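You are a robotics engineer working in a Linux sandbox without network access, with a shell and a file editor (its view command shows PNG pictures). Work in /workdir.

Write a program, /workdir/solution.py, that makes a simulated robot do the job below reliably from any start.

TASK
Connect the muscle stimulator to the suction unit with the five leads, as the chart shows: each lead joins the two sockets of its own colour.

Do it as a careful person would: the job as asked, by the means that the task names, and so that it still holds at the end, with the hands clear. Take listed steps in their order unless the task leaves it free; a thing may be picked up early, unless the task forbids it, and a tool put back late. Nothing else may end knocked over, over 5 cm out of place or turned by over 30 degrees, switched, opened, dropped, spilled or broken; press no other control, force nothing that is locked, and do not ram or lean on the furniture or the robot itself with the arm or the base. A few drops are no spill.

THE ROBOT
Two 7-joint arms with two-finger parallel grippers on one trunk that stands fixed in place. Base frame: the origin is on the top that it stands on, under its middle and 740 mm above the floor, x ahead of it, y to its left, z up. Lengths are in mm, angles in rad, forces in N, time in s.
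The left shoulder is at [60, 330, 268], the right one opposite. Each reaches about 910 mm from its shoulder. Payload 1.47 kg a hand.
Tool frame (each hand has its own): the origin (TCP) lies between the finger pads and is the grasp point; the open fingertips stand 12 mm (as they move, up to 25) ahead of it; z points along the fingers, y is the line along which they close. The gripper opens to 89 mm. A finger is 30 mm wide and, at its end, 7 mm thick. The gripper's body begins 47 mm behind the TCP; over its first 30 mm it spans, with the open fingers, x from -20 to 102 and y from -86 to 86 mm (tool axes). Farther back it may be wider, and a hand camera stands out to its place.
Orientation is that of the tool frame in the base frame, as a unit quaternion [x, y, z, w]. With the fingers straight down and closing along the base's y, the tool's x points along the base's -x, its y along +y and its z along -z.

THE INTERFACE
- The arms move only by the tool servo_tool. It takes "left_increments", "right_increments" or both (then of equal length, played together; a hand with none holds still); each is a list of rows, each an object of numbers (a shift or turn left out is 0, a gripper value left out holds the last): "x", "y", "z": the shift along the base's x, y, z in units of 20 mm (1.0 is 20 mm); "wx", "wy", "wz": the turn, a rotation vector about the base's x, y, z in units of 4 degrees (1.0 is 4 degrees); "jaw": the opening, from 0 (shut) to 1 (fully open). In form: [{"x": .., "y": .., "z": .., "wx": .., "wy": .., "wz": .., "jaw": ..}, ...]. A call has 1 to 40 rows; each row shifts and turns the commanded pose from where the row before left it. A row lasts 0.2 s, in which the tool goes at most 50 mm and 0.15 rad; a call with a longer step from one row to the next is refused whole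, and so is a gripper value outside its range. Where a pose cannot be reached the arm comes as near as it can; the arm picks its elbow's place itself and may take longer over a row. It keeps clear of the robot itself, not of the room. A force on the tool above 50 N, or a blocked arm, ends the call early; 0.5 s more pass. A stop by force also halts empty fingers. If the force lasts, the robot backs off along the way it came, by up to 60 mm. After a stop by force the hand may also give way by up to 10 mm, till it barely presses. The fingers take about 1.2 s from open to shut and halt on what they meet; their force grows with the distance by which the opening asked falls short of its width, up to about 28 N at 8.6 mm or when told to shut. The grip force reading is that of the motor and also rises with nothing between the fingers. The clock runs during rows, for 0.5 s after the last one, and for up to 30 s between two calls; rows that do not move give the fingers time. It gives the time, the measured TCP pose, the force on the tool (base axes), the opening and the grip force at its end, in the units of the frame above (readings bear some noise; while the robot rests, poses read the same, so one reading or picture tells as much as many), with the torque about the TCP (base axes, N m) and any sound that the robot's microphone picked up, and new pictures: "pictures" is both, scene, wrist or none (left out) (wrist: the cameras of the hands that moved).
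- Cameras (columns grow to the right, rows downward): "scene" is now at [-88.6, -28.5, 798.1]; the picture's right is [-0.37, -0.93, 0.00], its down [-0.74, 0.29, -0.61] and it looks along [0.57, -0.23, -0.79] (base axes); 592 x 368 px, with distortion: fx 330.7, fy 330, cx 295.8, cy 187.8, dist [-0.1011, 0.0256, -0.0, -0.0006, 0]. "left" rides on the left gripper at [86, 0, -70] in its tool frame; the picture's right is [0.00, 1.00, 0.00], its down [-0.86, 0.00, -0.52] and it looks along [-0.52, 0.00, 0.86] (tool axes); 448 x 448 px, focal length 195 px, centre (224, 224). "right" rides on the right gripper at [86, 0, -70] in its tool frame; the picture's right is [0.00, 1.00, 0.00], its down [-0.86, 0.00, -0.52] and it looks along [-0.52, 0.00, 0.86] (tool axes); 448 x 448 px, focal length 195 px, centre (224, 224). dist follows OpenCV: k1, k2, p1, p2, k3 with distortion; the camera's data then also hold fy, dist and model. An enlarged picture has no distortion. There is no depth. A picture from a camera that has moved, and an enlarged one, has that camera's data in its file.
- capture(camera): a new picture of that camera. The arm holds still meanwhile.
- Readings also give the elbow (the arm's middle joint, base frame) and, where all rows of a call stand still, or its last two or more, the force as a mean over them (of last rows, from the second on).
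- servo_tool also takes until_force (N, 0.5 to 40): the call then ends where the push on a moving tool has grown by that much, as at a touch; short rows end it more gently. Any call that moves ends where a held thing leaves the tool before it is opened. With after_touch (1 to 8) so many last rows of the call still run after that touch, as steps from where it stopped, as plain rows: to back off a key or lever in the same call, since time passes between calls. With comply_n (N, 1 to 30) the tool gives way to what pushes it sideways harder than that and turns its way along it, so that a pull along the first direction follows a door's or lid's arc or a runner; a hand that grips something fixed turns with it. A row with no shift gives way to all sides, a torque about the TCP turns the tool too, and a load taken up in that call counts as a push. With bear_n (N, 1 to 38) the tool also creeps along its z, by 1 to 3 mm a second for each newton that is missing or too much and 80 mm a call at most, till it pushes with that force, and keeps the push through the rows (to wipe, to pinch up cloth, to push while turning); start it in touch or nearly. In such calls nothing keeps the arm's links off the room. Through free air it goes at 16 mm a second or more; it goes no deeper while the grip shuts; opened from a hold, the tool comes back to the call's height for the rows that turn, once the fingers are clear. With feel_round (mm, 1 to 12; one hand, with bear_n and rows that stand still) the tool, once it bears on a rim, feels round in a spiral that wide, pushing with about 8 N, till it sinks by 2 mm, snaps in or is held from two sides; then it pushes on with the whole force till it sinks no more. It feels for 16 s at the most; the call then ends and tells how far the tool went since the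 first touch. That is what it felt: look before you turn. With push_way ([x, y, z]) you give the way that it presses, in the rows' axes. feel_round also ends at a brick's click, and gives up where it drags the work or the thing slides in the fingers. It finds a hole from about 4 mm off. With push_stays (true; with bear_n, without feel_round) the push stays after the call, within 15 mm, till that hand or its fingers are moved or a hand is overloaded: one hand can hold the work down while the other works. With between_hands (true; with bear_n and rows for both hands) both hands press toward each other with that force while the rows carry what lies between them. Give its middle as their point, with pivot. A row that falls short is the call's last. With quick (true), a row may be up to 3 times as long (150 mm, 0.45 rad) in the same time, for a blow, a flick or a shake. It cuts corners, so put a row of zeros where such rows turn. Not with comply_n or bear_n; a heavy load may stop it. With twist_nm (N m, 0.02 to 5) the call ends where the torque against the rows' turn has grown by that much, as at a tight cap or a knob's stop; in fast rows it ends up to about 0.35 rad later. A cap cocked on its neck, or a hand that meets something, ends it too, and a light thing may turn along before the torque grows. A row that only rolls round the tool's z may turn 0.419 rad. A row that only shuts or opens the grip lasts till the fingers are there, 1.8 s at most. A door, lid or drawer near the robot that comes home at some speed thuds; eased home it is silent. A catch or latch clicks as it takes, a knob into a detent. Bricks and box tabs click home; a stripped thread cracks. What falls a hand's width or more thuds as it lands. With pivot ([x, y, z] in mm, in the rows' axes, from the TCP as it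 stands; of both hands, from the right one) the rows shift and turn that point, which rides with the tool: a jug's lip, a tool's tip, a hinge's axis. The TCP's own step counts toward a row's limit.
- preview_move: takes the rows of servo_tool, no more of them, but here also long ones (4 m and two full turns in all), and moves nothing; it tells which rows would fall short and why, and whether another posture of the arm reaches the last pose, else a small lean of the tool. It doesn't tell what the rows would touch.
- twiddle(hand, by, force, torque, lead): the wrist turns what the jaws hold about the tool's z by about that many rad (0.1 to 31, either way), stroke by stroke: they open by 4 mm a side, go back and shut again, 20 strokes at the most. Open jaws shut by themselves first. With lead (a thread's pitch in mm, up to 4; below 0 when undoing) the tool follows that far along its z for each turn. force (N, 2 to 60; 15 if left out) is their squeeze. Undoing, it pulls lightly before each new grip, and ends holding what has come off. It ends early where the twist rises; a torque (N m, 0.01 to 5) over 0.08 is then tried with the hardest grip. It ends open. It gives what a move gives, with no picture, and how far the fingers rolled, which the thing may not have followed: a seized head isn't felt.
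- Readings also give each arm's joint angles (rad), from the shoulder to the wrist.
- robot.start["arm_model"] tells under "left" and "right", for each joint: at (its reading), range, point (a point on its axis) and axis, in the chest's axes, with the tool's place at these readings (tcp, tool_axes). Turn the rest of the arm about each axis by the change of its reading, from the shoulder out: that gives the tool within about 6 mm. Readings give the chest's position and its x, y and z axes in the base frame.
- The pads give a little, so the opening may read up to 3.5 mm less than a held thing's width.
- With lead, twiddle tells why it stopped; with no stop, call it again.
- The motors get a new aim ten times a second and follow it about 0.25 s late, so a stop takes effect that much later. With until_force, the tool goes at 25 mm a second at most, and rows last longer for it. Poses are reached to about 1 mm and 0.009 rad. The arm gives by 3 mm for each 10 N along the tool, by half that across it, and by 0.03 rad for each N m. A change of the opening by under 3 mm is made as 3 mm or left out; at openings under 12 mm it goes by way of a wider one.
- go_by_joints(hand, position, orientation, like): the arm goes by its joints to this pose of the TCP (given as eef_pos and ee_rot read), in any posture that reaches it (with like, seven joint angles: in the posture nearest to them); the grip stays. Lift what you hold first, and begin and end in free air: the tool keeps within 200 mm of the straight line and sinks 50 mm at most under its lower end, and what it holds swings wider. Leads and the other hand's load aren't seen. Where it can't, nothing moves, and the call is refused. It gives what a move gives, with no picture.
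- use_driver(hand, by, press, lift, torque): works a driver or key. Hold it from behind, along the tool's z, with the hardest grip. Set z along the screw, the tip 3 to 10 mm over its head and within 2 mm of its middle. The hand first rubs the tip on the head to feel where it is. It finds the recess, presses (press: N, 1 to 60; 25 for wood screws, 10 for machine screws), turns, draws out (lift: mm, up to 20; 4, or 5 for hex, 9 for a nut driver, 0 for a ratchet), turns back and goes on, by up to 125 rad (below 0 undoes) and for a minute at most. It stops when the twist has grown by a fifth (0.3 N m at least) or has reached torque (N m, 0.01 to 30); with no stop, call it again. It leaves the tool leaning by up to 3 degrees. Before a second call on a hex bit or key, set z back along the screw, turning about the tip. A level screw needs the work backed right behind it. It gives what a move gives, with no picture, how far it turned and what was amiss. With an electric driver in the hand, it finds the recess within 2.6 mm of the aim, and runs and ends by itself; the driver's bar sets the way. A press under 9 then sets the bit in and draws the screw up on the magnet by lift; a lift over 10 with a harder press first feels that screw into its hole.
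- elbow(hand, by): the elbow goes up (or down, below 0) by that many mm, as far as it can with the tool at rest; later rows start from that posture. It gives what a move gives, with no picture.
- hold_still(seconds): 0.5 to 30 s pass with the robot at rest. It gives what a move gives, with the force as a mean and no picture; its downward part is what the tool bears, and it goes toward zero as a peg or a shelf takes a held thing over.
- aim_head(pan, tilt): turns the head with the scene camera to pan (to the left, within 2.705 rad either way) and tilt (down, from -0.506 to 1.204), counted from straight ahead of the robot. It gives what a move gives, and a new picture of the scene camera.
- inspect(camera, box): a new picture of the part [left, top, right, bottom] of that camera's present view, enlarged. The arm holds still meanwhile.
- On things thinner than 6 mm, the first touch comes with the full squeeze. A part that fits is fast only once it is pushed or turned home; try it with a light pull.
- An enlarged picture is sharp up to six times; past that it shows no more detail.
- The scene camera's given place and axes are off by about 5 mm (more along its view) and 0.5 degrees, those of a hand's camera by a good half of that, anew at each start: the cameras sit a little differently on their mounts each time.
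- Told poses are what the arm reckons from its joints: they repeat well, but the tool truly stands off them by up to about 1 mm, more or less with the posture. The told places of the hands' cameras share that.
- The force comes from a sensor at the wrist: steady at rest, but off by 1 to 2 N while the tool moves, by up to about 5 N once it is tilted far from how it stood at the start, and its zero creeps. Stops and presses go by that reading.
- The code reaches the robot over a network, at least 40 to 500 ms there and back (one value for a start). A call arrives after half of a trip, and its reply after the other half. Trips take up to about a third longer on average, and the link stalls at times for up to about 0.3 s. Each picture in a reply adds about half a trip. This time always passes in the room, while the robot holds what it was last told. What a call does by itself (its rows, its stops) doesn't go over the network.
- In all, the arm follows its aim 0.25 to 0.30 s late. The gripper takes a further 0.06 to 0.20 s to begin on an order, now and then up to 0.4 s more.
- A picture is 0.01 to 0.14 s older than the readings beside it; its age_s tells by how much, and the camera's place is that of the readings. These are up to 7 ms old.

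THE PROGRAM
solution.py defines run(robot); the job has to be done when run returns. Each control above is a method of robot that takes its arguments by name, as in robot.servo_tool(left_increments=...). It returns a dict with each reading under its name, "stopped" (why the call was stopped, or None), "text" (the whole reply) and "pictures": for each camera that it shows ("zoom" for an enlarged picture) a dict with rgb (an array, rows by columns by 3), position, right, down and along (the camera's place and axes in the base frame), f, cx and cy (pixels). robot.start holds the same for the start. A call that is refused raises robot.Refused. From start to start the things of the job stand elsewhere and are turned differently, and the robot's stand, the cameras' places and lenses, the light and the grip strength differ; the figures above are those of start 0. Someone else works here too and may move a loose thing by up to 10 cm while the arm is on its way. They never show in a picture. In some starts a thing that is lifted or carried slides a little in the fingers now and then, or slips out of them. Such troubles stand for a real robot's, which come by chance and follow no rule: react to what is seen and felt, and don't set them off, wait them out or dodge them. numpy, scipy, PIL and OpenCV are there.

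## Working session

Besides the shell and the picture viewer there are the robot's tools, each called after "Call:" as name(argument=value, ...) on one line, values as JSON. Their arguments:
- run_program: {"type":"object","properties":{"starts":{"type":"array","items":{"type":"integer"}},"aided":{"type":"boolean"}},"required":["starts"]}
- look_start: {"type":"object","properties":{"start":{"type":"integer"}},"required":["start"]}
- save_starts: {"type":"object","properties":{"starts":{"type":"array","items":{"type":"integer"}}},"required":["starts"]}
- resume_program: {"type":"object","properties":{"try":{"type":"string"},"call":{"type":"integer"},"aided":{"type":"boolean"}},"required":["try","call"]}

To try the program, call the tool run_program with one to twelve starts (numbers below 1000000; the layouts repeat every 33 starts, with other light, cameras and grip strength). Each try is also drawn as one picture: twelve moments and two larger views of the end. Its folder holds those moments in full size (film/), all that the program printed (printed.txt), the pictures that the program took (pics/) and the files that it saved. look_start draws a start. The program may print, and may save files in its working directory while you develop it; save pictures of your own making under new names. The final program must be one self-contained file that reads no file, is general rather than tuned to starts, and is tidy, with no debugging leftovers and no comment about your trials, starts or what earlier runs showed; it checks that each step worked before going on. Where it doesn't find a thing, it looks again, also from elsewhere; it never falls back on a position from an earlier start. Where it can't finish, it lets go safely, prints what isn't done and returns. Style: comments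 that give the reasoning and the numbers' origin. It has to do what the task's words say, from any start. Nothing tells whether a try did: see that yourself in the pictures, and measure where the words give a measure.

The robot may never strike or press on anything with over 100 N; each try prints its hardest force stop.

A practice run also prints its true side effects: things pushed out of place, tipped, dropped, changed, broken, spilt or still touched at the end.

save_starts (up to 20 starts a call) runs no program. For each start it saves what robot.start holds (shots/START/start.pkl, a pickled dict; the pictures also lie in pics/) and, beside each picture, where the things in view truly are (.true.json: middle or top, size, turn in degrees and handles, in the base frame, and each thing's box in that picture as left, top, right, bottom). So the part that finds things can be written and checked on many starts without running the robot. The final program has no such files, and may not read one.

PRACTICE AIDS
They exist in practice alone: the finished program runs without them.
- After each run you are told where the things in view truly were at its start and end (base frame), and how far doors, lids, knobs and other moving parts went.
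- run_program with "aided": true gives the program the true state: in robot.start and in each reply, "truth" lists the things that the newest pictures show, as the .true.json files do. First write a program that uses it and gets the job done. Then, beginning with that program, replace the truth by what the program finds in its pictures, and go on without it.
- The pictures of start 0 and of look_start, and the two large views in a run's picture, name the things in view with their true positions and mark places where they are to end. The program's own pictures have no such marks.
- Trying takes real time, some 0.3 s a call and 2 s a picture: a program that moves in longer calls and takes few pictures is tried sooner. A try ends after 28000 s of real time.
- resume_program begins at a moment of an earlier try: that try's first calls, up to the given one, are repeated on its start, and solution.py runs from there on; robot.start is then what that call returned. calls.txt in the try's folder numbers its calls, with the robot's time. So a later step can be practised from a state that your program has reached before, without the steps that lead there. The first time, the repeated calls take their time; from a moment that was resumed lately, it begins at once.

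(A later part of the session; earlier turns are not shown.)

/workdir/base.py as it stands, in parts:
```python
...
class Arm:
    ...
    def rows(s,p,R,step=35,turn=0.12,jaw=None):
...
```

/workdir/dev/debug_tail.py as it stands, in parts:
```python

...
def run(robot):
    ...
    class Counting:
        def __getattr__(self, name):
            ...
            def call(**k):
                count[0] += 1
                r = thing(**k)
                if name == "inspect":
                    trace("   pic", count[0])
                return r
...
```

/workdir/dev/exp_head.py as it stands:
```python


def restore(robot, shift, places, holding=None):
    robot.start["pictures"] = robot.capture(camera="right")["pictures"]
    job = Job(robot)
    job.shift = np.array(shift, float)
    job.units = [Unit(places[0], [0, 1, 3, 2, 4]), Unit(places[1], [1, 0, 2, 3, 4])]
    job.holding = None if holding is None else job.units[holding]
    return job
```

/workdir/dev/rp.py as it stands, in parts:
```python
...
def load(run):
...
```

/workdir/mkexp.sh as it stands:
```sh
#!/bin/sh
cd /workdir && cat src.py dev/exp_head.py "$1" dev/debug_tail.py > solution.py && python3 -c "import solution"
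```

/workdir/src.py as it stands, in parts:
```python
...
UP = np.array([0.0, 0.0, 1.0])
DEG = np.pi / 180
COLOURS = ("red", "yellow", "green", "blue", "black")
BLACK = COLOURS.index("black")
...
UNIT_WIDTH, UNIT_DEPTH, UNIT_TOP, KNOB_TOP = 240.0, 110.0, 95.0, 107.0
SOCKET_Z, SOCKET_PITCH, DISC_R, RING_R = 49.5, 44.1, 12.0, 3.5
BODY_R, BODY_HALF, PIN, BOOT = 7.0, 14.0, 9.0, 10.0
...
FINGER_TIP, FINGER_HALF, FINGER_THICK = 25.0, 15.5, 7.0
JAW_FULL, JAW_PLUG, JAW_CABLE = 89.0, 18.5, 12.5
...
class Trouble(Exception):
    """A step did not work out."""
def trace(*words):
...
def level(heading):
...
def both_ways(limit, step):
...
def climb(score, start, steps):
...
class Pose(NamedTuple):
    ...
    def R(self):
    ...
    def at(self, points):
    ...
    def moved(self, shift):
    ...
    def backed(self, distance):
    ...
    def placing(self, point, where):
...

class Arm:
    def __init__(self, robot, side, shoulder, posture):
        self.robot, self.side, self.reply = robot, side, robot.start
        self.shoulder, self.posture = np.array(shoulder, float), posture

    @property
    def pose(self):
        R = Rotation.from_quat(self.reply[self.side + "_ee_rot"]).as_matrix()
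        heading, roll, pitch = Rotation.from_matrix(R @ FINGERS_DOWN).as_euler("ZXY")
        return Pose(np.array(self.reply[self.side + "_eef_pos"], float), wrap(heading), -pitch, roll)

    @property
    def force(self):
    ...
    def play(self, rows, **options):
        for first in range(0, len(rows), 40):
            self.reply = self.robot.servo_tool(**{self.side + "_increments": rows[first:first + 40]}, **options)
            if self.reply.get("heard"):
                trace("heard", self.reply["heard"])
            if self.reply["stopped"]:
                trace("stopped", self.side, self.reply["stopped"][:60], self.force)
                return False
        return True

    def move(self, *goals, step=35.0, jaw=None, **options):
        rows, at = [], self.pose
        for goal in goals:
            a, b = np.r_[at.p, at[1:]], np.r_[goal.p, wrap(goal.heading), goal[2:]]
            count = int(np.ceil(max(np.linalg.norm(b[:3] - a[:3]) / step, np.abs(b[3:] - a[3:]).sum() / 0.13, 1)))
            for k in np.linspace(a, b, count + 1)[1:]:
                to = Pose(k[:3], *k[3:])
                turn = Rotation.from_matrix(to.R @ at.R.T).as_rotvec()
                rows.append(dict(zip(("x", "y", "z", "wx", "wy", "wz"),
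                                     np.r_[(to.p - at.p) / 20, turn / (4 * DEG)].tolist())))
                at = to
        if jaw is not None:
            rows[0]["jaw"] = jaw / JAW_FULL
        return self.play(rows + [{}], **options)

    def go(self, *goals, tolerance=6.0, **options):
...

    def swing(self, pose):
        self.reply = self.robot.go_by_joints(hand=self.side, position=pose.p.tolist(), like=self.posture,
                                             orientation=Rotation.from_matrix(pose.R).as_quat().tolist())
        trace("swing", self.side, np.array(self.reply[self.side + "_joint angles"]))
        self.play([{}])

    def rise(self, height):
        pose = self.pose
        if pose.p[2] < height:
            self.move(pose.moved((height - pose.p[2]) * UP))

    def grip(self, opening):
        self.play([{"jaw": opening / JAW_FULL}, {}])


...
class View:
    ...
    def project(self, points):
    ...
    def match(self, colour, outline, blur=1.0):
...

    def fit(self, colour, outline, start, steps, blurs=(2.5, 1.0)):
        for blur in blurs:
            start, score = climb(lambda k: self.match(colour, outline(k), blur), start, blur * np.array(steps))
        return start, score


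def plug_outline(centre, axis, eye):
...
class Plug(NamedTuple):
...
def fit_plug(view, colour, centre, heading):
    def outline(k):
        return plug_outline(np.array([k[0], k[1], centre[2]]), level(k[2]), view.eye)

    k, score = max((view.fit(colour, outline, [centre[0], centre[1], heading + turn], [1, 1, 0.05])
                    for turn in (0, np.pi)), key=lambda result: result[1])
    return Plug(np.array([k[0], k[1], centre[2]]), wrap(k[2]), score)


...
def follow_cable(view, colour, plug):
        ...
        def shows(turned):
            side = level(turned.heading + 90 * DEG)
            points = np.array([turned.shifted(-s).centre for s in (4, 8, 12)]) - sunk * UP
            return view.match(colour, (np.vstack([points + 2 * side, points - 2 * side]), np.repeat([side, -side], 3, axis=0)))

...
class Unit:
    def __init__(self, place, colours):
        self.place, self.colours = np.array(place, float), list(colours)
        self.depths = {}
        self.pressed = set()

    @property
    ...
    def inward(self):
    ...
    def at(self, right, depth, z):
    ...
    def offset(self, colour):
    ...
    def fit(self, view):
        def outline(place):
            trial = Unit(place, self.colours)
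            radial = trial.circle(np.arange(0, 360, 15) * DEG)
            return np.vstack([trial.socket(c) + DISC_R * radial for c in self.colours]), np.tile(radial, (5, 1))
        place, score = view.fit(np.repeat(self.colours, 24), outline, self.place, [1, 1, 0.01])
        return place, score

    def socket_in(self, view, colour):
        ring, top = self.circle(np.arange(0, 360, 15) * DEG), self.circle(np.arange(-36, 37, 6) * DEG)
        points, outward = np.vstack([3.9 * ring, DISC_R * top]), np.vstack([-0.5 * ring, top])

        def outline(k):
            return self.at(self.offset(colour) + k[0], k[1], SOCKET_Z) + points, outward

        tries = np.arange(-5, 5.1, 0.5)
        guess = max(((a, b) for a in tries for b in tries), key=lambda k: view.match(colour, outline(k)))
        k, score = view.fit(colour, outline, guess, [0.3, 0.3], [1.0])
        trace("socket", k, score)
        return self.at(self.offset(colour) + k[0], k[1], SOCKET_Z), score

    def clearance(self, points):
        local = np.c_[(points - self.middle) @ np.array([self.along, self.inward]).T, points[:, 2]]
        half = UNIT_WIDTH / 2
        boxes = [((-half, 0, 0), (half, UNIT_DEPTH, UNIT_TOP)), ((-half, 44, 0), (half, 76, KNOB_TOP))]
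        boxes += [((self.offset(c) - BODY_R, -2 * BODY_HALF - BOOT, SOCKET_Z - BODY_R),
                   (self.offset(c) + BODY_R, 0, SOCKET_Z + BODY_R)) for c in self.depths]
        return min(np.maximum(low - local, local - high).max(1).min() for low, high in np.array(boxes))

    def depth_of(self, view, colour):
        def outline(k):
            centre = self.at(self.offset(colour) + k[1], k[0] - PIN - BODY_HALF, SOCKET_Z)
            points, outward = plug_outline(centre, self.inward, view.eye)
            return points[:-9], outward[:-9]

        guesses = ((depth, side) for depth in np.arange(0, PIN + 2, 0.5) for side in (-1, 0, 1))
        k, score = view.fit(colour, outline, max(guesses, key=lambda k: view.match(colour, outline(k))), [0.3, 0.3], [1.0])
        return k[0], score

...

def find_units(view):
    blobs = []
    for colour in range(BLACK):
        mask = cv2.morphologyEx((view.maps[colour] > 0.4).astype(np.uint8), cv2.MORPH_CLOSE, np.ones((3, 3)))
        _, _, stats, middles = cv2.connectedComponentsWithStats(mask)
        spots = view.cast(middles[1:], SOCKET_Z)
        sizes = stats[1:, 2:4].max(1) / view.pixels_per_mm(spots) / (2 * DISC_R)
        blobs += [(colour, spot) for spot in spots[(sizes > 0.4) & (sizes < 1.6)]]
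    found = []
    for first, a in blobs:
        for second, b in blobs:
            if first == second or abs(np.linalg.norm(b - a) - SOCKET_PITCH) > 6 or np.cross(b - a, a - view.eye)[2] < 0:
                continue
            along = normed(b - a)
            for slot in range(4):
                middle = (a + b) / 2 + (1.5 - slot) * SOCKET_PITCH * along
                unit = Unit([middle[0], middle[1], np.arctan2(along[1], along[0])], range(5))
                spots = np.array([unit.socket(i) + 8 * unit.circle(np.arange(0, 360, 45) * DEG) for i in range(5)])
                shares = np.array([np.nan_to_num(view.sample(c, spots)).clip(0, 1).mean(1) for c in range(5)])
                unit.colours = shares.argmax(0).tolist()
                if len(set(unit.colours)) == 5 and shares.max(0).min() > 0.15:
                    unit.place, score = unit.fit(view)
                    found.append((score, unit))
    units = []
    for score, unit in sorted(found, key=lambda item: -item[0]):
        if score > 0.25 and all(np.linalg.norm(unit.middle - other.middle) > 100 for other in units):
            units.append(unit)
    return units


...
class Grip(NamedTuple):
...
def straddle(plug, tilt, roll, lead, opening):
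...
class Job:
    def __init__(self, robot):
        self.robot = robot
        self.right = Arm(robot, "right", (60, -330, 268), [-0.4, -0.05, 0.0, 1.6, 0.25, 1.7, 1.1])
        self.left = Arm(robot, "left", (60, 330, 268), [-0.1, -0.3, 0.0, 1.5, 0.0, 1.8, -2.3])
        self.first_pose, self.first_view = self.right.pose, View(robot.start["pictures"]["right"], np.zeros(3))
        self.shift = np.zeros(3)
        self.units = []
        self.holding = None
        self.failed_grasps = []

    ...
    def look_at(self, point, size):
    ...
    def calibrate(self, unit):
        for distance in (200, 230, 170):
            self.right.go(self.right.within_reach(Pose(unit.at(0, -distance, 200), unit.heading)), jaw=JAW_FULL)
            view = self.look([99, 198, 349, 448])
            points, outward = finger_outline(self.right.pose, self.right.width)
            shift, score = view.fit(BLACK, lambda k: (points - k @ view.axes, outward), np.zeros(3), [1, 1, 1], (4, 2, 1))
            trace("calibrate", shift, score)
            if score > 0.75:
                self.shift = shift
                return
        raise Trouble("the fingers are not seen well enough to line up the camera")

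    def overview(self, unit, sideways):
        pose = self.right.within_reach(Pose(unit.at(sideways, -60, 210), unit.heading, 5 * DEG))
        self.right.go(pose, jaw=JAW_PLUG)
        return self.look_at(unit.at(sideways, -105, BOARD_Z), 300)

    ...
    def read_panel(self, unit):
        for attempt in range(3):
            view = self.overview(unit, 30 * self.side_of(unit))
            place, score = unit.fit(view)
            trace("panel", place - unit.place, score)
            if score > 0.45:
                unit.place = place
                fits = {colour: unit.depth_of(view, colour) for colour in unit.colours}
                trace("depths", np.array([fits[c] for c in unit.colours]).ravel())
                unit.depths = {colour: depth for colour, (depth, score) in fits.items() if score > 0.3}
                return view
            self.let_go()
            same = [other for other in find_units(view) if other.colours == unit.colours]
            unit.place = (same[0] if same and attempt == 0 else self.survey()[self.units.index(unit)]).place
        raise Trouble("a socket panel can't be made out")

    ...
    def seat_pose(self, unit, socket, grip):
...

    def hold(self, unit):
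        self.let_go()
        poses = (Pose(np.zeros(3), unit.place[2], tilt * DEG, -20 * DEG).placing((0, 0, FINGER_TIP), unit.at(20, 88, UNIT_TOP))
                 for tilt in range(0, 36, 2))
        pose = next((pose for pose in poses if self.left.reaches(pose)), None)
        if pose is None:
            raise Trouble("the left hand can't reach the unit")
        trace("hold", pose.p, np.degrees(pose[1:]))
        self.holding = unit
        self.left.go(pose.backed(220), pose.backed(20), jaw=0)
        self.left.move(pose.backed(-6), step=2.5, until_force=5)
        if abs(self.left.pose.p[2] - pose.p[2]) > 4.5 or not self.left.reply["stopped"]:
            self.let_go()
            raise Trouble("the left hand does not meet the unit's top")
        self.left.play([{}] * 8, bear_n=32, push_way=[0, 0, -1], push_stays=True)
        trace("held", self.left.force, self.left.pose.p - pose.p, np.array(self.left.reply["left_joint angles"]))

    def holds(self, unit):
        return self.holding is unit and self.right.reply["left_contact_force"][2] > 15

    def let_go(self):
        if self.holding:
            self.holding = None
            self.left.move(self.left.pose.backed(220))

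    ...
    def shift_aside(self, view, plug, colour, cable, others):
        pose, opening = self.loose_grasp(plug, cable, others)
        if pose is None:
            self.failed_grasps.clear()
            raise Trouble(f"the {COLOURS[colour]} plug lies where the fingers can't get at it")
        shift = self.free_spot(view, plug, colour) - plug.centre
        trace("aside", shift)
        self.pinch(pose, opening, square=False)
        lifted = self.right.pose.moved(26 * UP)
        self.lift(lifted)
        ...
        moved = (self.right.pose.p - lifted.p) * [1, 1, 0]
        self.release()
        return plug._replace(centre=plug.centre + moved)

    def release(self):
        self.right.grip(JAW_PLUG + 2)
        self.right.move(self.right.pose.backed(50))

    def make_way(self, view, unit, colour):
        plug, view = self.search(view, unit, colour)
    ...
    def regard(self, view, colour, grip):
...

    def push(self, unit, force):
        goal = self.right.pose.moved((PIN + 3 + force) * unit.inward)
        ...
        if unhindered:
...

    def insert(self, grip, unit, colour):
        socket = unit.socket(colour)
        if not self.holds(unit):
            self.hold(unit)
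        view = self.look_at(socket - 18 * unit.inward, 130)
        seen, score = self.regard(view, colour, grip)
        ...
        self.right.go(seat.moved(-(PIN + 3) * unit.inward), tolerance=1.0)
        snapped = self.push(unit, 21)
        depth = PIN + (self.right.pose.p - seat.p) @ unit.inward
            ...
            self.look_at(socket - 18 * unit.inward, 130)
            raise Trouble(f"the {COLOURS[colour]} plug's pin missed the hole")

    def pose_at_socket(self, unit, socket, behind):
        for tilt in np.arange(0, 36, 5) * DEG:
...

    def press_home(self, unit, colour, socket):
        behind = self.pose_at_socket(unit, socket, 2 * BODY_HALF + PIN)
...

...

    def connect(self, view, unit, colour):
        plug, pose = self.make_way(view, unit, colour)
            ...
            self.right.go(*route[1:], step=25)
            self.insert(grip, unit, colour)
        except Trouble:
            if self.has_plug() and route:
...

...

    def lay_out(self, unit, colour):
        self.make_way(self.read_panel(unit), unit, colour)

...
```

```bash
cd /workdir && grep -n -B22 -m1 'push False' runs/021_start29/log.txt | sed 's/  */ /g' | cut -c1-140; sed -n '/^ *7[0-9]\b/p' runs/021_start29/calls.txt | cut -c1-120; grep -B7 -m1 'push False' runs/021_start19/log.txt | cut -c1-140; grep '^unit' runs/021_start{29,19}/log.txt
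```

```text
58- pic 55
59-in hand [ 0.93 -0.07 0.49] -1.26 0.61
60-socket [-0.3 -2.03] 0.97
61-seat [124.92 20.08 -10. ]
62-heard snap
63-stopped right stopped in row 27 (right hand): the force on the tool change [ 1.8 -0.6 -1.7]
64-push True 10.29
65-== plug_in 1 red 116.00
66- pic 61
67-panel [ 0.75 -0.66 -0. ] 0.72
68-depths [5.7 0.03 8.49 0.03 8.52 0.03 8.53 0.64 9.47 0.09]
69- pic 63
70-plug [ 824.53 -238.4 ] 34.08 0.78 near [(([ 823.94, -239.19]), (34.0), (0.8201449513435364))]
71-others [([-1., 62.]), ([-2., 31.])]
72-grasp [34.06 20. 2. ] 18.50 True
73-down [ 0.26 -0.07 1.06] [ 0.2 -0.1 -0.2]
74-shut 14.00 27.70 [ 0.9 -0.2 0.5]
75- pic 69
76-in hand [ 0.75 -0.29 0.34] -0.71 0.61
77-socket [-0.11 -2.09] 0.99
78-seat [124.8 20.08 0. ]
79-stopped right stopped in row 23 (right hand): the force on the tool change [ 1. -0.7 -1.2]
80:push False 5.35
70 139.3 s servo_tool
71 140.5 s servo_tool
72 141.7 s servo_tool
73 147.1 s servo_tool
74 148.5 s servo_tool
75 150.7 s servo_tool
76 152.3 s servo_tool
77 158.1 s servo_tool
78 166.0 s servo_tool
79 167.7 s servo_tool
down [-0.3   0.89  0.84] [ 0.1  0.  -0.8]
shut 13.90 27.60 [ 0.3  0.1 -0.6]
   pic 118
in hand [0.41 0.5  0.  ] 5.45 0.69
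socket [ 0.6 -1.7] 0.93
seat [90.97  0.15  0.  ]
stopped right stopped in row 14 (right hand): the force on the tool change [ 0.3  0.5 -0.2]
push False 2.34
runs/021_start29/log.txt:unit [ 457.61 -339.27    0.61] [0, 1, 3, 2, 4] 0.73
runs/021_start29/log.txt:unit [ 670.32 -189.89    0.61] [1, 0, 2, 3, 4] 0.74
runs/021_start19/log.txt:unit [ 539.42 -175.17    0.02] [1, 0, 2, 3, 4] 0.68
runs/021_start19/log.txt:unit [ 279.65 -180.98    0.02] [0, 1, 3, 2, 4] 0.68
```

```bash
cd /workdir && python3 - <<'EOF'
s=open('src.py').read()
s=s.replace('''            shift, score = view.fit(BLACK, lambda k: (points - k @ view.axes, outward), np.zeros(3), [1, 1, 1], (4, 2, 1))
''','''            guesses = np.mgrid[-8:9:2, -8:9:2, -14:15:2].reshape(3, -1).T
            shift, score = view.fit(BLACK, lambda k: (points - k @ view.axes, outward), guesses, [0.6, 0.6, 0.6], (2, 1))
''').replace("if score > 0.75:","if score > 0.85:")
s=s.replace('''    def fit(self, colour, outline, start, steps, blurs=(2.5, 1.0)):
        for blur in blurs:
            start, score = climb(lambda k: self.match(colour, outline(k), blur), start, blur * np.array(steps))
        return start, score
''','''    def fit(self, colour, outline, guesses, steps, blurs=(2.5, 1.0)):
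        best = max(guesses, key=lambda k: self.match(colour, outline(k), blurs[0]))
        for blur in blurs:
            best, score = climb(lambda k: self.match(colour, outline(k), blur), best, blur * np.array(steps))
        return best, score
''')
s=s.replace("view.fit(colour, outline, [centre[0], centre[1], heading + turn], [1, 1, 0.05])","view.fit(colour, outline, [(centre[0], centre[1], heading + turn)], [1, 1, 0.05])")
s=s.replace("outline, self.place, [1, 1, 0.01])","outline, [self.place], [1, 1, 0.01])")
s=s.replace('''        tries = np.arange(-5, 5.1, 0.5)
        guess = max(((a, b) for a in tries for b in tries), key=lambda k: view.match(colour, outline(k)))
        k, score = view.fit(colour, outline, guess, [0.3, 0.3], [1.0])
''','''        k, score = view.fit(colour, outline, np.mgrid[-6:6:0.5, -6:6:0.5].reshape(2, -1).T, [0.3, 0.3], [1.0])
''')
s=s.replace('''view.fit(colour, outline, max(guesses, key=lambda k: view.match(colour, outline(k))), [0.3, 0.3], [1.0])''','''view.fit(colour, outline, guesses, [0.3, 0.3], [1.0])''')
s=s.replace('''    def hold(self, unit):
        self.let_go()
        poses = (Pose(np.zeros(3), unit.place[2], tilt * DEG, -20 * DEG).placing((0, 0, FINGER_TIP), unit.at(20, 88, UNIT_TOP))
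                 for tilt in range(0, 36, 2))
''','''    def hold(self, unit, colour):
        self.let_go()
        poses = (Pose(np.zeros(3), unit.place[2], tilt * DEG, -20 * DEG)
                 .placing((0, 0, FINGER_TIP), unit.at(unit.offset(colour) - short, 88, UNIT_TOP))
                 for short in range(0, 90, 10) for tilt in range(0, 25, 2))
''')
open('src.py','w').write(s)
EOF
cat >> dev/exp_head.py <<'EOF'


def line_up(job, unit, colour, grip):
    socket = unit.socket(colour)
    view = job.look_at(socket - 18 * unit.inward, 130)
    seen, score = job.regard(view, colour, grip)
    socket, score = unit.socket_in(view, colour)
    grip = grip._replace(centre=grip.centre + [0, seen.centre[1], 0])
    seat = job.seat_pose(unit, socket, grip)
    job.right.go(seat.moved(-(PIN + 3) * unit.inward), tolerance=1.0)
    return seat, socket


def state(job, unit, seat, label=""):
    A = np.array([unit.along, unit.inward, UP])
    r = job.right.reply
    lp = np.array(r["left_eef_pos"]) - job.left.pose.p
    trace(label, "pos", (A @ (job.right.pose.p - seat.p)).round(1), "rot", np.degrees(np.subtract(job.right.pose[1:], seat[1:])).round(1),
          "F", (A @ job.right.force).round(1), "L", (A @ r["left_contact_force"]).round(0), (A @ lp).round(1), r.get("heard") or "")


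def grip_for(tilt, lead):
    plug = Plug(np.zeros(3), 0.0)
    pose = straddle(plug, tilt, 0, lead, JAW_PLUG).moved(1.0 * UP)
    return Grip((plug.centre - pose.p) @ pose.R, tilt)
EOF
cat > dev/e21.py <<'EOF'


def run(robot):
    job = restore(robot, [-0.03, 2.2, 3.01], [[459, -341, 0.607], [672.2, -192, 0.607]], 1)
    unit = job.units[1]
    unit.depths = {3: 9}
    job.hold(unit, 0)
    seat, socket = line_up(job, unit, 0, grip_for(20 * DEG, 3))
    state(job, unit, seat, "start")
    total = 0
    for d in [4, 3] + [2] * 16:
        total += d
        job.right.play([dict(zip("xyz", (d * unit.inward / 20).tolist())), {}])
        state(job, unit, seat, "%2d" % total)
        if total % 8 == 1:
            job.look_at(socket - 18 * unit.inward, 130)
        if job.right.reply.get("heard") or np.linalg.norm(job.right.force) > 38:
            break
    job.look_at(socket - 18 * unit.inward, 130)
EOF
./mkexp.sh dev/e21.py
```

```text
(no output)
```

Call:
resume_program(try="021_start29", call=69)

```text
start 29: the program ran to its end; ended at 173 s after 30 calls; force stops 0; side effects: es vac is still touched; es red b is still touched; picture: runs/023_start29/film.png
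truly, at the start (base frame, mm): red lead middle [635.0, -368.0, 13.0]; red plug middle [448.0, -499.0, 17.0], turned 126.0 degrees; red plug middle [823.0, -236.0, 17.0], turned 126.0 degrees; yellow lead middle [600.0, -317.0, 13.0]; yellow plug middle [413.0, -448.0, 17.0], turned 125.0 degrees; yellow plug middle [787.0, -186.0, 17.0], turned -56.0 degrees; blue lead middle [654.0, -393.0, 13.0]; blue plug middle [466.0, -524.0, 17.0], turned -59.0 degrees; blue plug middle [841.0, -262.0, 17.0], turned -56.0 degrees; green lead middle [582.0, -291.0, 13.0]; green plug middle [395.0, -423.0, 17.0], turned 125.0 degrees; black lead middle [617.0, -342.0, 13.0]; black plug middle [430.0, -474.0, 17.0], turned -86.0 degrees; black plug middle [805.0, -211.0, 17.0], turned -56.0 degrees; muscle stimulator middle [425.0, -294.0, 59.0], turned 35.0 degrees; wiring chart middle [387.0, -21.0, 133.0], turned 15.0 degrees
truly, at the end (base frame, mm): red lead middle [649.0, -391.0, 24.0]; red plug middle [479.0, -485.0, 17.0], turned 111.0 degrees; red plug middle [645.0, -233.0, 53.0], turned 123.0 degrees; yellow lead middle [600.0, -318.0, 13.0]; yellow plug middle [414.0, -450.0, 17.0], turned -58.0 degrees; yellow plug middle [789.0, -188.0, 17.0], turned 125.0 degrees; blue lead middle [642.0, -341.0, 27.0]; blue plug middle [467.0, -353.0, 50.0], turned -179.0 degrees; blue plug middle [716.0, -179.0, 50.0], turned 13.0 degrees; green lead middle [583.0, -292.0, 13.0]; green plug middle [771.0, -163.0, 17.0], turned 124.0 degrees; black lead middle [617.0, -343.0, 13.0]; black plug middle [432.0, -475.0, 17.0], turned -55.0 degrees; black plug middle [807.0, -213.0, 17.0], turned 125.0 degrees; suction unit middle [640.0, -147.0, 59.0], turned 35.0 degrees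; electrotherapy board middle [585.0, -295.0, 5.0], turned 35.0 degrees
```

```bash
cd /workdir; grep -v '  pic' runs/023_start29/log.txt | sed 's/  */ /g' | cut -c1-150; python3 dev/rp.py 023_start29 6 330 0 1 2 3 4 5
```

```text
hold [ 580.9 -137.85 118.49] [ 34.78 0. -20. ]
stopped left stopped in row 12 (left hand): the force on the tool changed [-0.1 0.8 1.3]
held [-12.4 14. 32.3] [ 1.6 -2.35 0.21] [ 0.49 0.7 0.28 1.52 -0.14 0.59 -1.76]
in hand [ 0.94 -0.25 0.49] -0.44 0.63
socket [-0.17 -1.24] 0.99
start pos [ -0.1 -12.4 0.1] rot [ 0.1 -0. 0. ] F [ 0.4 -0.3 -0.6] L [-2. 17. 31.] [ 0.1 -0.3 0. ] 
 4 pos [ 0.2 -8.6 0.7] rot [ 0. -0.1 -0.1] F [ 0.4 -2.4 -0.7] L [-2. 17. 31.] [-0. -0.4 0. ] 
 7 pos [-0.2 -7.9 0.5] rot [-0.1 -0.3 -0.1] F [ 1.2 -4.2 -0.7] L [-2. 17. 31.] [ 0.1 -0.4 0. ] 
 9 pos [-0.5 -7.5 0.7] rot [-0.2 -0.5 -0. ] F [ 1.4 -6.4 -0.8] L [-2. 17. 32.] [ 0. -0.5 0. ] 
11 pos [-0.7 -7.2 0.9] rot [-0.3 -0.6 -0.1] F [ 1.6 -8.4 -0.9] L [-2. 17. 31.] [ 0.1 -0.6 0. ] 
13 pos [-0.9 -5.9 1.7] rot [-0.4 -0.8 -0. ] F [ 1.2 -9.5 -0.9] L [-2. 17. 31.] [ 0.1 -0.6 0. ] 
15 pos [-1. -5.6 1.8] rot [-0.5 -1. -0.2] F [ 2. -11.3 -1.2] L [-2. 17. 31.] [ 0.1 -0.6 0. ] 
17 pos [-1.1 -5.4 2. ] rot [-0.6 -1.2 -0.2] F [ 1.9 -12.7 -1.4] L [-2. 17. 31.] [ 0. -0.6 0. ] 
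19 pos [-1.1 -4.8 2.3] rot [-0.8 -1.4 -0.3] F [ 2.5 -15.3 -1.9] L [-2. 16. 31.] [ 0. -0.6 0. ] 
21 pos [-1.4 -4.4 2.6] rot [-0.9 -1.5 -0.4] F [ 3.4 -16.5 -2.1] L [-2. 17. 31.] [ 0. -0.6 0. ] 
23 pos [-1.5 -4.2 2.7] rot [-1. -1.7 -0.4] F [ 3. -17.9 -1.6] L [-2. 16. 31.] [ 0. -0.6 0. ] 
25 pos [-1.6 -3.8 3. ] rot [-1.1 -1.8 -0.3] F [ 3.3 -20. -1.8] L [-2. 16. 31.] [ 0. -0.6 0. ] 
27 pos [-1.7 -3.4 3.8] rot [-1.1 -1.9 -0.4] F [ 2.9 -21.5 -1.6] L [-2. 17. 31.] [ 0. -0.6 0. ] 
29 pos [-2. -2.9 4.6] rot [-1.2 -2.1 -0.5] F [ 2.9 -23.6 -0.5] L [-2. 17. 32.] [ 0. -0.6 0. ] 
31 pos [-2.1 -2.7 4.9] rot [-1.4 -2.3 -0.5] F [ 3.4 -24.7 -0.1] L [-2. 17. 31.] [ 0. -0.6 0. ] 
33 pos [-2.1 -2.1 5.9] rot [-1.4 -2.4 -0.7] F [ 3.5 -26.4 -0.1] L [-2. 17. 31.] [ 0.1 -0.6 0. ] 
35 pos [-2.3 -1.5 6.1] rot [-1.5 -2.5 -0.7] F [ 4.4 -27.4 -0.2] L [-2. 17. 31.] [ 0. -0.5 0. ] 
37 pos [-1.9 1.2 6.4] rot [-1.5 -2.4 -0.7] F [ 3.1 -26.5 0.3] L [-2. 17. 32.] [ 0. -0.5 0. ] 
39 pos [-1.5 3.9 6.3] rot [-1.4 -2.3 -0.6] F [ 2.7 -25. 1.2] L [-2. 17. 31.] [ 0. -0.5 0. ] 
```

View /workdir/v/a.png

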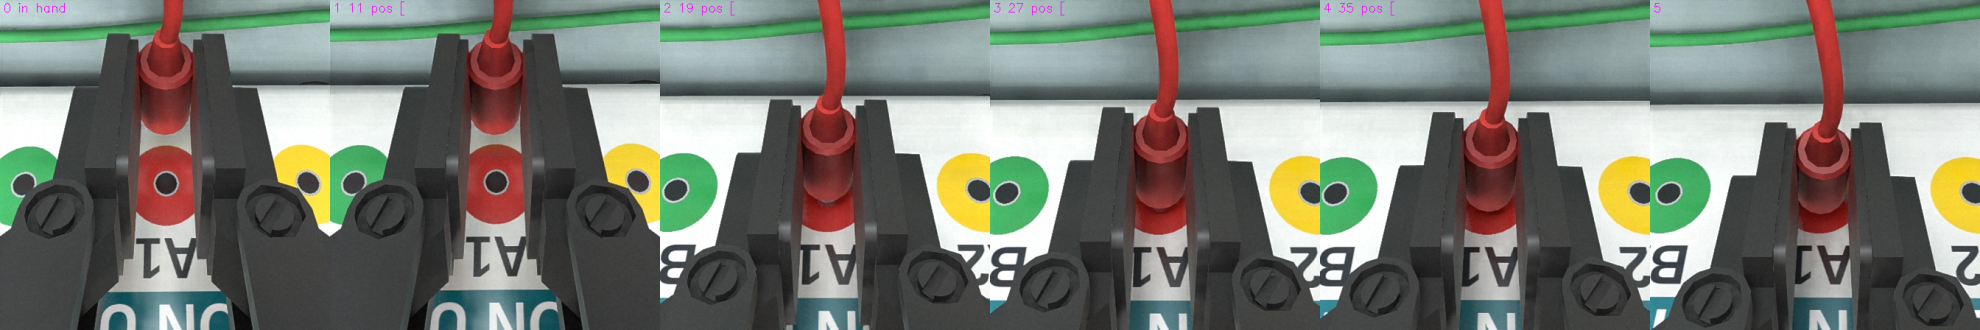

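```bash
cd /workdir && python3 - <<'EOF'
s=open('src.py').read()
s=s.replace('''class Arm:
    def __init__(self, robot, side, shoulder, posture):
        self.robot, self.side, self.reply = robot, side, robot.start
        self.shoulder, self.posture = np.array(shoulder, float), posture
''','''def between(start, goal):
    return np.r_[goal.p - start.p, Rotation.from_matrix(goal.R @ start.R.T).as_rotvec()]


def row(twist):
    return dict(zip(("x", "y", "z", "wx", "wy", "wz"), (twist / np.repeat([20, 4 * DEG], 3)).tolist()))


class Arm:
    def __init__(self, robot, side, shoulder, posture):
        self.robot, self.side, self.reply = robot, side, robot.start
        self.shoulder, self.posture = np.array(shoulder, float), posture
        self.snapped = False
''')
s=s.replace('''            if self.reply.get("heard"):
                trace''','''            self.snapped |= "snap" in (self.reply.get("heard") or "")
            if self.reply.get("heard"):
                trace''')
s=s.replace('''                turn = Rotation.from_matrix(to.R @ at.R.T).as_rotvec()
                rows.append(dict(zip(("x", "y", "z", "wx", "wy", "wz"),
                                     np.r_[(to.p - at.p) / 20, turn / (4 * DEG)].tolist())))
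''','''                rows.append(row(between(at, to)))
''')
s=s.replace('''    def swing(self, pose):''','''    def press(self, goal, most):
        start, zero = self.pose, self.force
        way = np.r_[level(goal.heading), 0, 0, 0]
        ordered, drift, step = np.zeros(6), np.zeros(6), 4.0
        for _ in range(25):
            error = between(self.pose, goal)
            force, left = (zero - self.force) @ way[:3], error @ way
            trace("   press", force, left, (error - left * way)[:3] @ np.array([level(goal.heading - 90 * DEG), UP]).T, self.force - zero + force * way[:3], ordered @ way)
            if self.snapped or force > most - 1 or left < 0:
                break
            if force > 3:
                give = (ordered - between(start, self.pose)) @ way / force + 0.15
                step = np.clip(give * min(5, most - force), 0.5, 5)
            error -= left * way
            drift += 0.4 * error
            order = error + drift + step * way
            if not self.play([row(order), {}]):
                return left
            ordered, step = ordered + order, 2.5
        self.play([row((between(start, self.pose) - ordered) / 3)] * 3 + [{}])
        return left

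    def swing(self, pose):''')
open('src.py','w').write(s)
EOF
cat > dev/e21.py <<'EOF'


def run(robot):
    job = restore(robot, [-0.03, 2.2, 3.01], [[459, -341, 0.607], [672.2, -192, 0.607]], 1)
    unit = job.units[1]
    unit.depths = {3: 9}
    job.hold(unit, 0)
    seat, socket = line_up(job, unit, 0, grip_for(20 * DEG, 3))
    push_test(job, unit, seat, socket)
EOF
cat >> dev/exp_head.py <<'EOF'


def push_test(job, unit, seat, socket):
    job.right.press(seat.moved(3 * unit.inward), 38)
    state(job, unit, seat, "after")
    job.look_at(socket - 18 * unit.inward, 130)
    if not job.right.snapped:
        behind = job.pose_at_socket(unit, socket, 2 * BODY_HALF + PIN)
        job.right.grip(JAW_PLUG)
        job.look_at(socket - 18 * unit.inward, 130)
        job.right.go(job.right.pose.moved(-25 * unit.inward), behind, step=10, tolerance=1.5)
        job.look_at(socket - 18 * unit.inward, 130)
        job.right.grip(6)
        job.look_at(socket - 18 * unit.inward, 130)
        trace("behind", job.right.width)
        job.right.press(behind.moved((PIN + 8) * unit.inward), 42)
        state(job, unit, behind, "after")
        job.look_at(socket - 18 * unit.inward, 130)
EOF
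./mkexp.sh dev/e21.py
```

```text
(no output)
```

Call:
resume_program(try="021_start29", call=69)

```text
start 29: the program ran to its end; ended at 161 s after 17 calls; force stops 0; side effects: es vac is still touched; es red b is still touched; picture: runs/024_start29/film.png
truly, at the start (base frame, mm): red lead middle [635.0, -368.0, 13.0]; red plug middle [448.0, -499.0, 17.0], turned 126.0 degrees; red plug middle [823.0, -236.0, 17.0], turned 126.0 degrees; yellow lead middle [600.0, -317.0, 13.0]; yellow plug middle [413.0, -448.0, 17.0], turned 125.0 degrees; yellow plug middle [787.0, -186.0, 17.0], turned -56.0 degrees; blue lead middle [654.0, -393.0, 13.0]; blue plug middle [466.0, -524.0, 17.0], turned -59.0 degrees; blue plug middle [841.0, -262.0, 17.0], turned -56.0 degrees; green lead middle [582.0, -291.0, 13.0]; green plug middle [395.0, -423.0, 17.0], turned 125.0 degrees; black lead middle [617.0, -342.0, 13.0]; black plug middle [430.0, -474.0, 17.0], turned -86.0 degrees; black plug middle [805.0, -211.0, 17.0], turned -56.0 degrees; muscle stimulator middle [425.0, -294.0, 59.0], turned 35.0 degrees; wiring chart middle [387.0, -21.0, 133.0], turned 15.0 degrees
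truly, at the end (base frame, mm): red lead middle [649.0, -390.0, 19.0]; red plug middle [479.0, -485.0, 17.0], turned 111.0 degrees; red plug middle [644.0, -229.0, 49.0], turned -80.0 degrees; yellow lead middle [600.0, -318.0, 13.0]; yellow plug middle [414.0, -450.0, 17.0], turned -55.0 degrees; yellow plug middle [789.0, -188.0, 17.0], turned 124.0 degrees; blue lead middle [642.0, -341.0, 27.0]; blue plug middle [716.0, -179.0, 50.0], turned 24.0 degrees; green lead middle [583.0, -292.0, 13.0]; green plug middle [771.0, -162.0, 17.0], turned 124.0 degrees; black lead middle [617.0, -343.0, 13.0]; black plug middle [432.0, -475.0, 17.0], turned -55.0 degrees; black plug middle [807.0, -213.0, 17.0], turned 124.0 degrees; suction unit middle [640.0, -147.0, 59.0], turned 35.0 degrees; electrotherapy board middle [585.0, -295.0, 5.0], turned 35.0 degrees; wiring chart middle [387.0, -21.0, 133.0], turned 15.0 degrees
```

```bash
cd /workdir; grep -v '  pic' runs/024_start29/log.txt | sed 's/  */ /g' | cut -c1-150 | tail -n +4
```

```text
in hand [ 1.25 -0.25 0.68] -0.81 0.62
socket [-0.07 -2.35] 0.98
 press 0.00 14.77 [ 0.2 -0.41] [0. 0. 0.] 0.00
 press 0.23 11.14 [-0.01 -0.01] [ 0.27 0.19 -0.2 ] 4.00
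 press 3.43 9.99 [ 0.41 -0.01] [ 0.74 0.52 -0.5 ] 6.50
 press 6.51 10.01 [ 0.91 -0.11] [-0.22 -0.15 0.6 ] 9.76
 press 9.35 9.33 [-0.05 -0.51] [-1.03 -0.72 0.3 ] 14.36
 press 13.19 7.50 [ 0.14 -0.61] [-1.82 -1.27 0.4 ] 19.36
 press 18.07 6.45 [-0.1 0.19] [-0.81 -0.56 1. ] 24.36
 press 22.48 5.62 [0.05 0.19] [-0.62 -0.43 -0.3 ] 29.36
heard snap
 press 22.43 0.32 [0.14 0.69] [-1.69 -1.18 0.8 ] 34.36
after pos [-0. 2.7 -0.6] rot [ 0.2 -0.1 0.1] F [ 0.3 -1. 0.8] L [-2. 14. 31.] [ 0.2 -0.9 0.2] 
```

```bash
cd /workdir && cat > dev/e22.py <<'EOF'


def run(robot):
    job = restore(robot, [-2.83, -0.65, 5.13], [[282, -185, 0.015], [543.5, -179, 0.0169]], 1)
    unit = job.units[1]
    unit.depths = {3: 9, 0: 9}
    job.hold(unit, 1)
    seat, socket = line_up(job, unit, 1, grip_for(0, 4))
    push_test(job, unit, seat, socket)
EOF
./mkexp.sh dev/e22.py; grep -B12 -m1 'push False' runs/021_start19/log.txt | head -6; grep '^hold' runs/021_start19/log.txt
```

```text
depths [8.62 0.02 9.19 0.64 8.25 0.03 9.21 0.64 8.03 0.06]
   pic 112
plug [ 612.47 -241.11] 9.01 0.70 near [(([ 612.8 , -240.69]), (9.0), (0.697304904460907))]
others [([34., 26.]), ([  0., -39.])]
grasp [9.1 0.  6. ] 18.50 True
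down [-0.3   0.89  0.84] [ 0.1  0.  -0.8]
hold [297.63 -84.21 118.49] [  1.12   0.   -20.  ]
hold [558.56 -78.87 118.49] [  1.06   0.   -20.  ]
hold [299.75 -85.81 118.49] [  1.   0. -20.]
hold [561.31 -81.37 118.49] [  1.   0. -20.]
hold [303.23 -88.38 118.49] [  0.65   0.   -20.  ]
hold [564.54 -84.07 118.49] [  0.61   0.   -20.  ]
hold [306.78 -90.84 118.49] [  0.4   0.  -20. ]
hold [567.27 -87.1  118.49] [  0.44   0.   -20.  ]
```

Call:
resume_program(try="021_start19", call=118)

```text
start 19: the program ran to its end; ended at 232 s after 18 calls; force stops 0; side effects: es vac is still touched; es yellow b is still touched; picture: runs/025_start19/film.png
truly, at the start (base frame, mm): red lead middle [413.0, -304.0, 13.0]; red plug middle [184.0, -309.0, 17.0], turned 92.0 degrees; red plug middle [642.0, -299.0, 17.0], turned 92.0 degrees; yellow lead middle [411.0, -242.0, 13.0]; yellow plug middle [183.0, -247.0, 17.0], turned 92.0 degrees; yellow plug middle [640.0, -237.0, 17.0], turned -90.0 degrees; blue lead middle [414.0, -335.0, 13.0]; blue plug middle [185.0, -340.0, 17.0], turned -93.0 degrees; blue plug middle [642.0, -330.0, 17.0], turned -90.0 degrees; green lead middle [411.0, -211.0, 13.0]; green plug middle [182.0, -216.0, 17.0], turned 92.0 degrees; green plug middle [640.0, -206.0, 17.0], turned -89.0 degrees; black lead middle [412.0, -272.0, 13.0]; black plug middle [184.0, -278.0, 17.0], turned -120.0 degrees; black plug middle [641.0, -268.0, 17.0], turned -90.0 degrees; wiring chart middle [388.0, 103.0, 133.0], turned -13.0 degrees
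truly, at the end (base frame, mm): red lead middle [406.0, -319.0, 21.0]; red plug middle [203.0, -311.0, 17.0], turned 76.0 degrees; red plug middle [501.0, -194.0, 50.0], turned -170.0 degrees; yellow lead middle [373.0, -297.0, 29.0]; yellow plug middle [241.0, -199.0, 50.0], turned 178.0 degrees; yellow plug middle [457.0, -195.0, 50.0], turned -168.0 degrees; blue lead middle [435.0, -286.0, 29.0]; blue plug middle [285.0, -198.0, 50.0], turned 176.0 degrees; blue plug middle [588.0, -192.0, 50.0], turned 171.0 degrees; green lead middle [413.0, -211.0, 13.0]; green plug middle [185.0, -219.0, 17.0], turned -88.0 degrees; green plug middle [642.0, -209.0, 17.0], turned 91.0 degrees; black lead middle [424.0, -292.0, 26.0]; black plug middle [372.0, -197.0, 50.0], turned 21.0 degrees; black plug middle [621.0, -280.0, 17.0], turned -87.0 degrees; electrotherapy board middle [415.0, -216.0, 5.0], turned 1.0 degrees
```

```bash
cd /workdir; grep -v '  pic' runs/025_start19/log.txt | sed 's/  */ /g' | cut -c1-150 | tail -n +3
```

```text
held [-10.9 11.6 31.9] [ 1.92 -1.05 0.81] [ 0.66 0.34 0.1 2.02 0.43 0.57 -2.72]
in hand [1.32 0.54 1.64] 2.75 0.69
socket [ 0.22 -1.25] 0.93
 press 0.00 14.76 [ 0.62 -0.3 ] [0. 0. 0.] 0.00
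 press 2.11 12.09 [-0.83 1. ] [ 0.46 0.01 -0.6 ] 4.00
 press 7.41 11.27 [-0.14 -0.8 ] [0.67 0.01 2.4 ] 6.50
 press 11.38 11.27 [-0.04 -0.8 ] [-1.19 -0.02 4.6 ] 9.28
 press 18.27 11.08 [-0.34 -1. ] [-1.71 -0.03 8. ] 12.58
 press 21.40 10.07 [-0.06 1.8 ] [-0.36 -0.01 7.5 ] 15.76
 press 16.73 4.57 [-0.05 1.5 ] [1.52 0.03 3.4 ] 19.10
 press 20.57 4.47 [0.35 1.3 ] [ 4.15 0.07 -1.6 ] 22.51
 press 25.43 4.17 [0.14 1.1 ] [ 7.47 0.13 -5.6 ] 26.23
heard snap
 press 23.63 -0.43 [ 0.16 -1.2 ] [ 7.2 0.12 -7.2 ] 30.05
after pos [-0.1 3.5 1.2] rot [ 0.5 0.1 -0.2] F [ 0.1 -1. 1. ] L [-8. 9. 30.] [ 0.8 -0.1 0.1] 
```

```bash
cd /workdir && cat > dev/t12.py <<'EOF'
import sys; sys.path.insert(0,'/workdir'); sys.path.insert(0,'/workdir/dev')
import pickle, glob, re
from src import *
from mont import mont
ims=[]
for r in ('runs/022_start100','runs/022_start106'):
    S=pickle.load(open(r+'/shots.pkl','rb'))
    shift=np.array(re.findall(r'-?\d+\.?\d*',[l for l in open(r+'/log.txt') if l.startswith('calib')][0])[:3],float)
    i=[i for i,s in enumerate(S) if s['box']==[99,198,349,448]][0]
    u=find_units(View(S[i+1]['pic'],shift))[0]
    v=View(S[i]['pic'],shift)
    for z in (107,95):
        a,b=np.meshgrid(np.arange(-130,130,0.5),np.arange(130,-10,-0.5))
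        P=u.at(0,0,z)+a[...,None]*u.along+b[...,None]*u.inward
        px=v.project(P).astype(np.float32)
        im=cv2.remap(cv2.cvtColor(S[i]['pic']['rgb'],cv2.COLOR_RGB2BGR),px[...,0],px[...,1],cv2.INTER_LINEAR)
        for d in (0,44,76,93,110): cv2.line(im,(0,int((130-d)*2)),(520,int((130-d)*2)),(255,0,255),1)
        ims.append(im)
cv2.imwrite('v/a.png',np.vstack([np.hstack(ims[:2]),np.hstack(ims[2:])]))
EOF
python3 dev/t12.py
```

```text
(no output)
```

View /workdir/v/a.png

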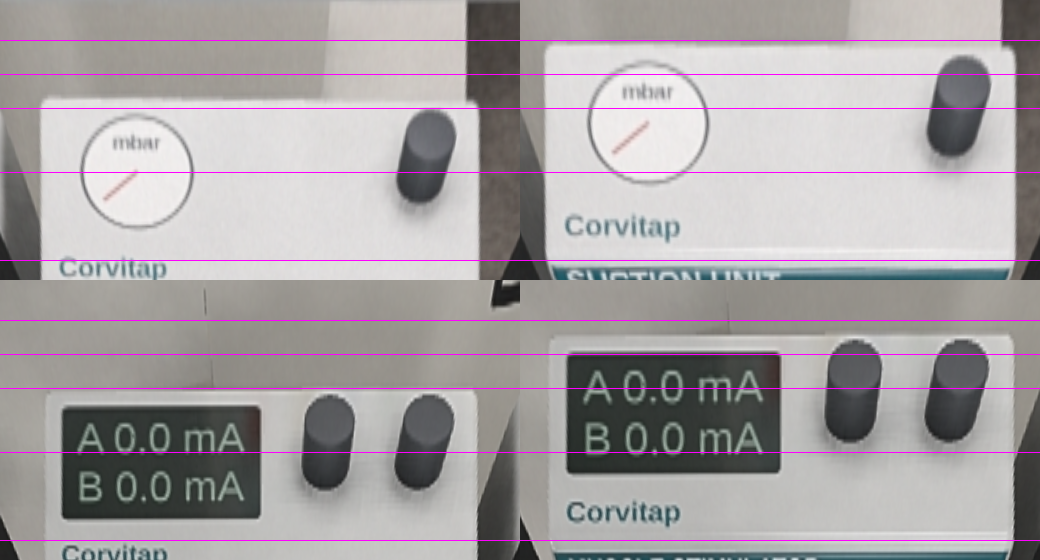

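```bash
cd /workdir && python3 - <<'EOF'
s=open('src.py').read()
def cut(a,b,new):
    global s
    i=s.index(a); j=s.index(b,i); s=s[:i]+new+s[j:]
cut("    def press(self, goal, most):","    def swing(","")
s=s.replace('''        self.depths = {}
        self.pressed = set()
''','''        self.occupied, self.snapped = set(), set()
''').replace("for c in self.depths]","for c in self.occupied]")
cut("    def depth_of(","def find_units",'''    def shows_plug(self, view, colour):
        def outline(k):
            axis = level(self.heading + k[1])
            centre = self.at(self.offset(colour), k[0], SOCKET_Z) - (PIN + BODY_HALF) * axis
            points, outward = plug_outline(centre, axis, view.eye)
            return points[:-9], outward[:-9]

        guesses = [(depth, turn) for depth in np.arange(0, PIN + 4) for turn in both_ways(21, 3)]
        k, score = view.fit(colour, outline, guesses, [0.3, 0.02], [1.0])
        self.shown.append((k[0], np.degrees(k[1]), score))
        return score > 0.3

    def is_home(self, colour):
        return colour in self.snapped & self.occupied


''')
cut("                fits = {colour: unit.depth_of","                return view",'''                unit.shown = []
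                unit.occupied = {colour for colour in unit.colours if unit.shows_plug(view, colour)}
                trace("depths", *("%.1f/%.0f/%.2f" % k for k in unit.shown))
''')
s=s.replace('''            self.let_go()
            same = [''','''            same = [''')
s=s.replace('''        self.right.go(pose, jaw=JAW_PLUG)
        return self.look_at(unit.at(sideways''','''        self.right.rise(200, jaw=JAW_PLUG)
        self.right.swing(pose)
        return self.look_at(unit.at(sideways''')
cut("    def rise(","    def grip(",'''    def rise(self, height, jaw=None):
        self.move(self.pose.moved(max(height - self.pose.p[2], 0) * UP), jaw=jaw)

''')
s=s.replace("unit.offset(colour) - short, 88, UNIT_TOP","unit.offset(colour) - short, 90, UNIT_TOP")
s=s.replace("        self.let_go()\n        poses = (","        poses = (")
s=s.replace("self.holding = unit","self.holding = True").replace("self.holding = None","self.holding = False")
s=s.replace('''            self.let_go()
            raise Trouble("the left hand does not meet''','''            raise Trouble("the left hand does not meet''')
cut("    def holds(","    def let_go(","")
cut("    def push(self, unit, force):","    def insert(",'''    def push(self, seat):
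        arm = self.right
        start, zero = arm.pose, arm.force
        way = np.r_[level(seat.heading), 0, 0, 0]
        ordered, drift = np.zeros(6), np.zeros(6)
        for _ in range(25):
            error, load = between(arm.pose, seat), np.r_[arm.force - zero, 0, 0, 0]
            force, depth = -load @ way, PIN - error @ way
            trace("   press", force, depth, *(k[:3] @ np.array([level(seat.heading - 90 * DEG), UP]).T for k in (error, load)), ordered @ way)
            if arm.snapped or depth > PIN + 3 or force > (36 if depth > 2 else 16):
                break
            give = (ordered - between(start, arm.pose)) @ way / force + 0.15 if force > 3 else 0.6
            error += 0.2 * load
            error -= (error @ way) * way
            drift += 0.4 * error
            order = error + drift + np.clip(5 * give, 1, 5) * way
            if not arm.play([row(order), {}]):
                return depth
            ordered += order
        arm.play(3 * [row((between(start, arm.pose) - ordered) / 3)] + [{}])
        trace("push", arm.snapped, depth, force, arm.force - zero)
        return depth

    def feel_for_hole(self, unit, seat):
        self.right.go(seat.moved(-(PIN + 2) * unit.inward))
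        self.right.play([{}] * 2, bear_n=9, feel_round=5, push_way=unit.inward.tolist())
        off = self.right.pose.p - seat.p
        trace("felt", off @ np.array([unit.along, unit.inward, UP]).T, self.right.reply["text"][:200])
        return seat.moved(off - (off @ unit.inward) * unit.inward)

''')
s=s.replace('''        if not self.holds(unit):
            self.hold(unit)
        view = self.look_at(socket''','''        self.hold(unit, colour)
        view = self.look_at(socket''')
cut("        snapped = self.push(unit, 21)","    def pose_at_socket",'''        if self.push(seat) < 2 and self.push(self.feel_for_hole(unit, seat)) < 2:
            raise Trouble(f"the {COLOURS[colour]} plug's pin missed the hole")

''')
cut("    def press_home(","    def connect(",'''    def press_home(self, unit, socket):
        seat = self.pose_at_socket(unit, socket, 2 * BODY_HALF)
        self.right.grip(JAW_PLUG)
        self.right.go(self.right.pose.moved(-25 * unit.inward), seat.moved(-PIN * unit.inward), step=10, tolerance=1.5)
        self.right.grip(6)
        self.look_at(socket - 18 * unit.inward, 130)
        trace("behind", self.right.width, np.degrees(seat[1:]))
        for lift in (0, 3, -3):
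            if not self.right.snapped:
                self.push(seat.moved(lift * UP))

    def retake(self, unit, colour):
        self.hold(unit, colour)
        pose = self.pose_at_socket(unit, unit.socket(colour), 10)
        self.right.go(pose.moved(60 * UP), pose.moved(30 * UP), jaw=34)
        self.right.go(pose, step=4, until_force=8)
        self.right.grip(0)
        return unit.socket(colour)

''')
s=s.replace('''            raise Trouble(f"the {COLOURS[colour]} plug's pin missed the hole")
''','''            raise Trouble(f"the {COLOURS[colour]} plug's pin missed the hole")
        return socket
''')
s=s.replace("            self.insert(grip, unit, colour)\n","            return self.insert(grip, unit, colour)\n")
s=s.replace('''            raise
        self.release()
''','''            raise
''')
cut("        if not self.holds(unit):\n            self.hold(unit)\n            view = self.read_panel","    def lay_out(",'''        self.right.snapped = False
        socket = self.retake(unit, colour) if colour in unit.occupied else self.connect(view, unit, colour)
        unit.snapped.discard(colour)
        if not self.right.snapped:
            self.press_home(unit, socket)
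        if not self.right.snapped:
            raise Trouble(f"the {COLOURS[colour]} plug did not snap home")
        unit.snapped.add(colour)
        self.release()

''')
s=s.replace('''        self.right.move(self.right.pose.backed(50))
''','''        self.right.move(self.right.pose.backed(50))
        self.let_go()
''')
open('src.py','w').write(s)

t=open('dev/debug_tail.py').read()
t=t.replace('''                if name == "inspect":''','''                if r.get("t", 0) > 1000:
                    raise RuntimeError("practice time cap")
                if name == "inspect":''')
open('dev/debug_tail.py','w').write(t)
EOF
cat > dev/e22.py <<'EOF'


def run(robot):
    job = restore(robot, [-2.83, -0.65, 5.13], [[282, -185, 0.015], [543.5, -179, 0.0169]], 1)
    unit = job.units[1]
    unit.occupied = {3, 0}
    job.let_go()
    job.hold(unit, 1)
    seat, socket = line_up(job, unit, 1, grip_for(0, 4))
    wrong = seat.moved(-3.5 * unit.along - 1 * UP)
    job.right.go(wrong.moved(-12 * unit.inward))
    if job.push(wrong) < 2:
        seat = job.feel_for_hole(unit, wrong)
    state(job, unit, seat, "felt")
    job.right.move(seat.moved(10 * unit.inward), step=1.3, until_force=14)
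    state(job, unit, seat, "half")
    job.press_home(unit, socket)
    job.release()
    job.read_panel(unit)
    job.read_panel(job.units[0])
EOF
./mkexp.sh dev/e22.py
```

```text
(no output)
```

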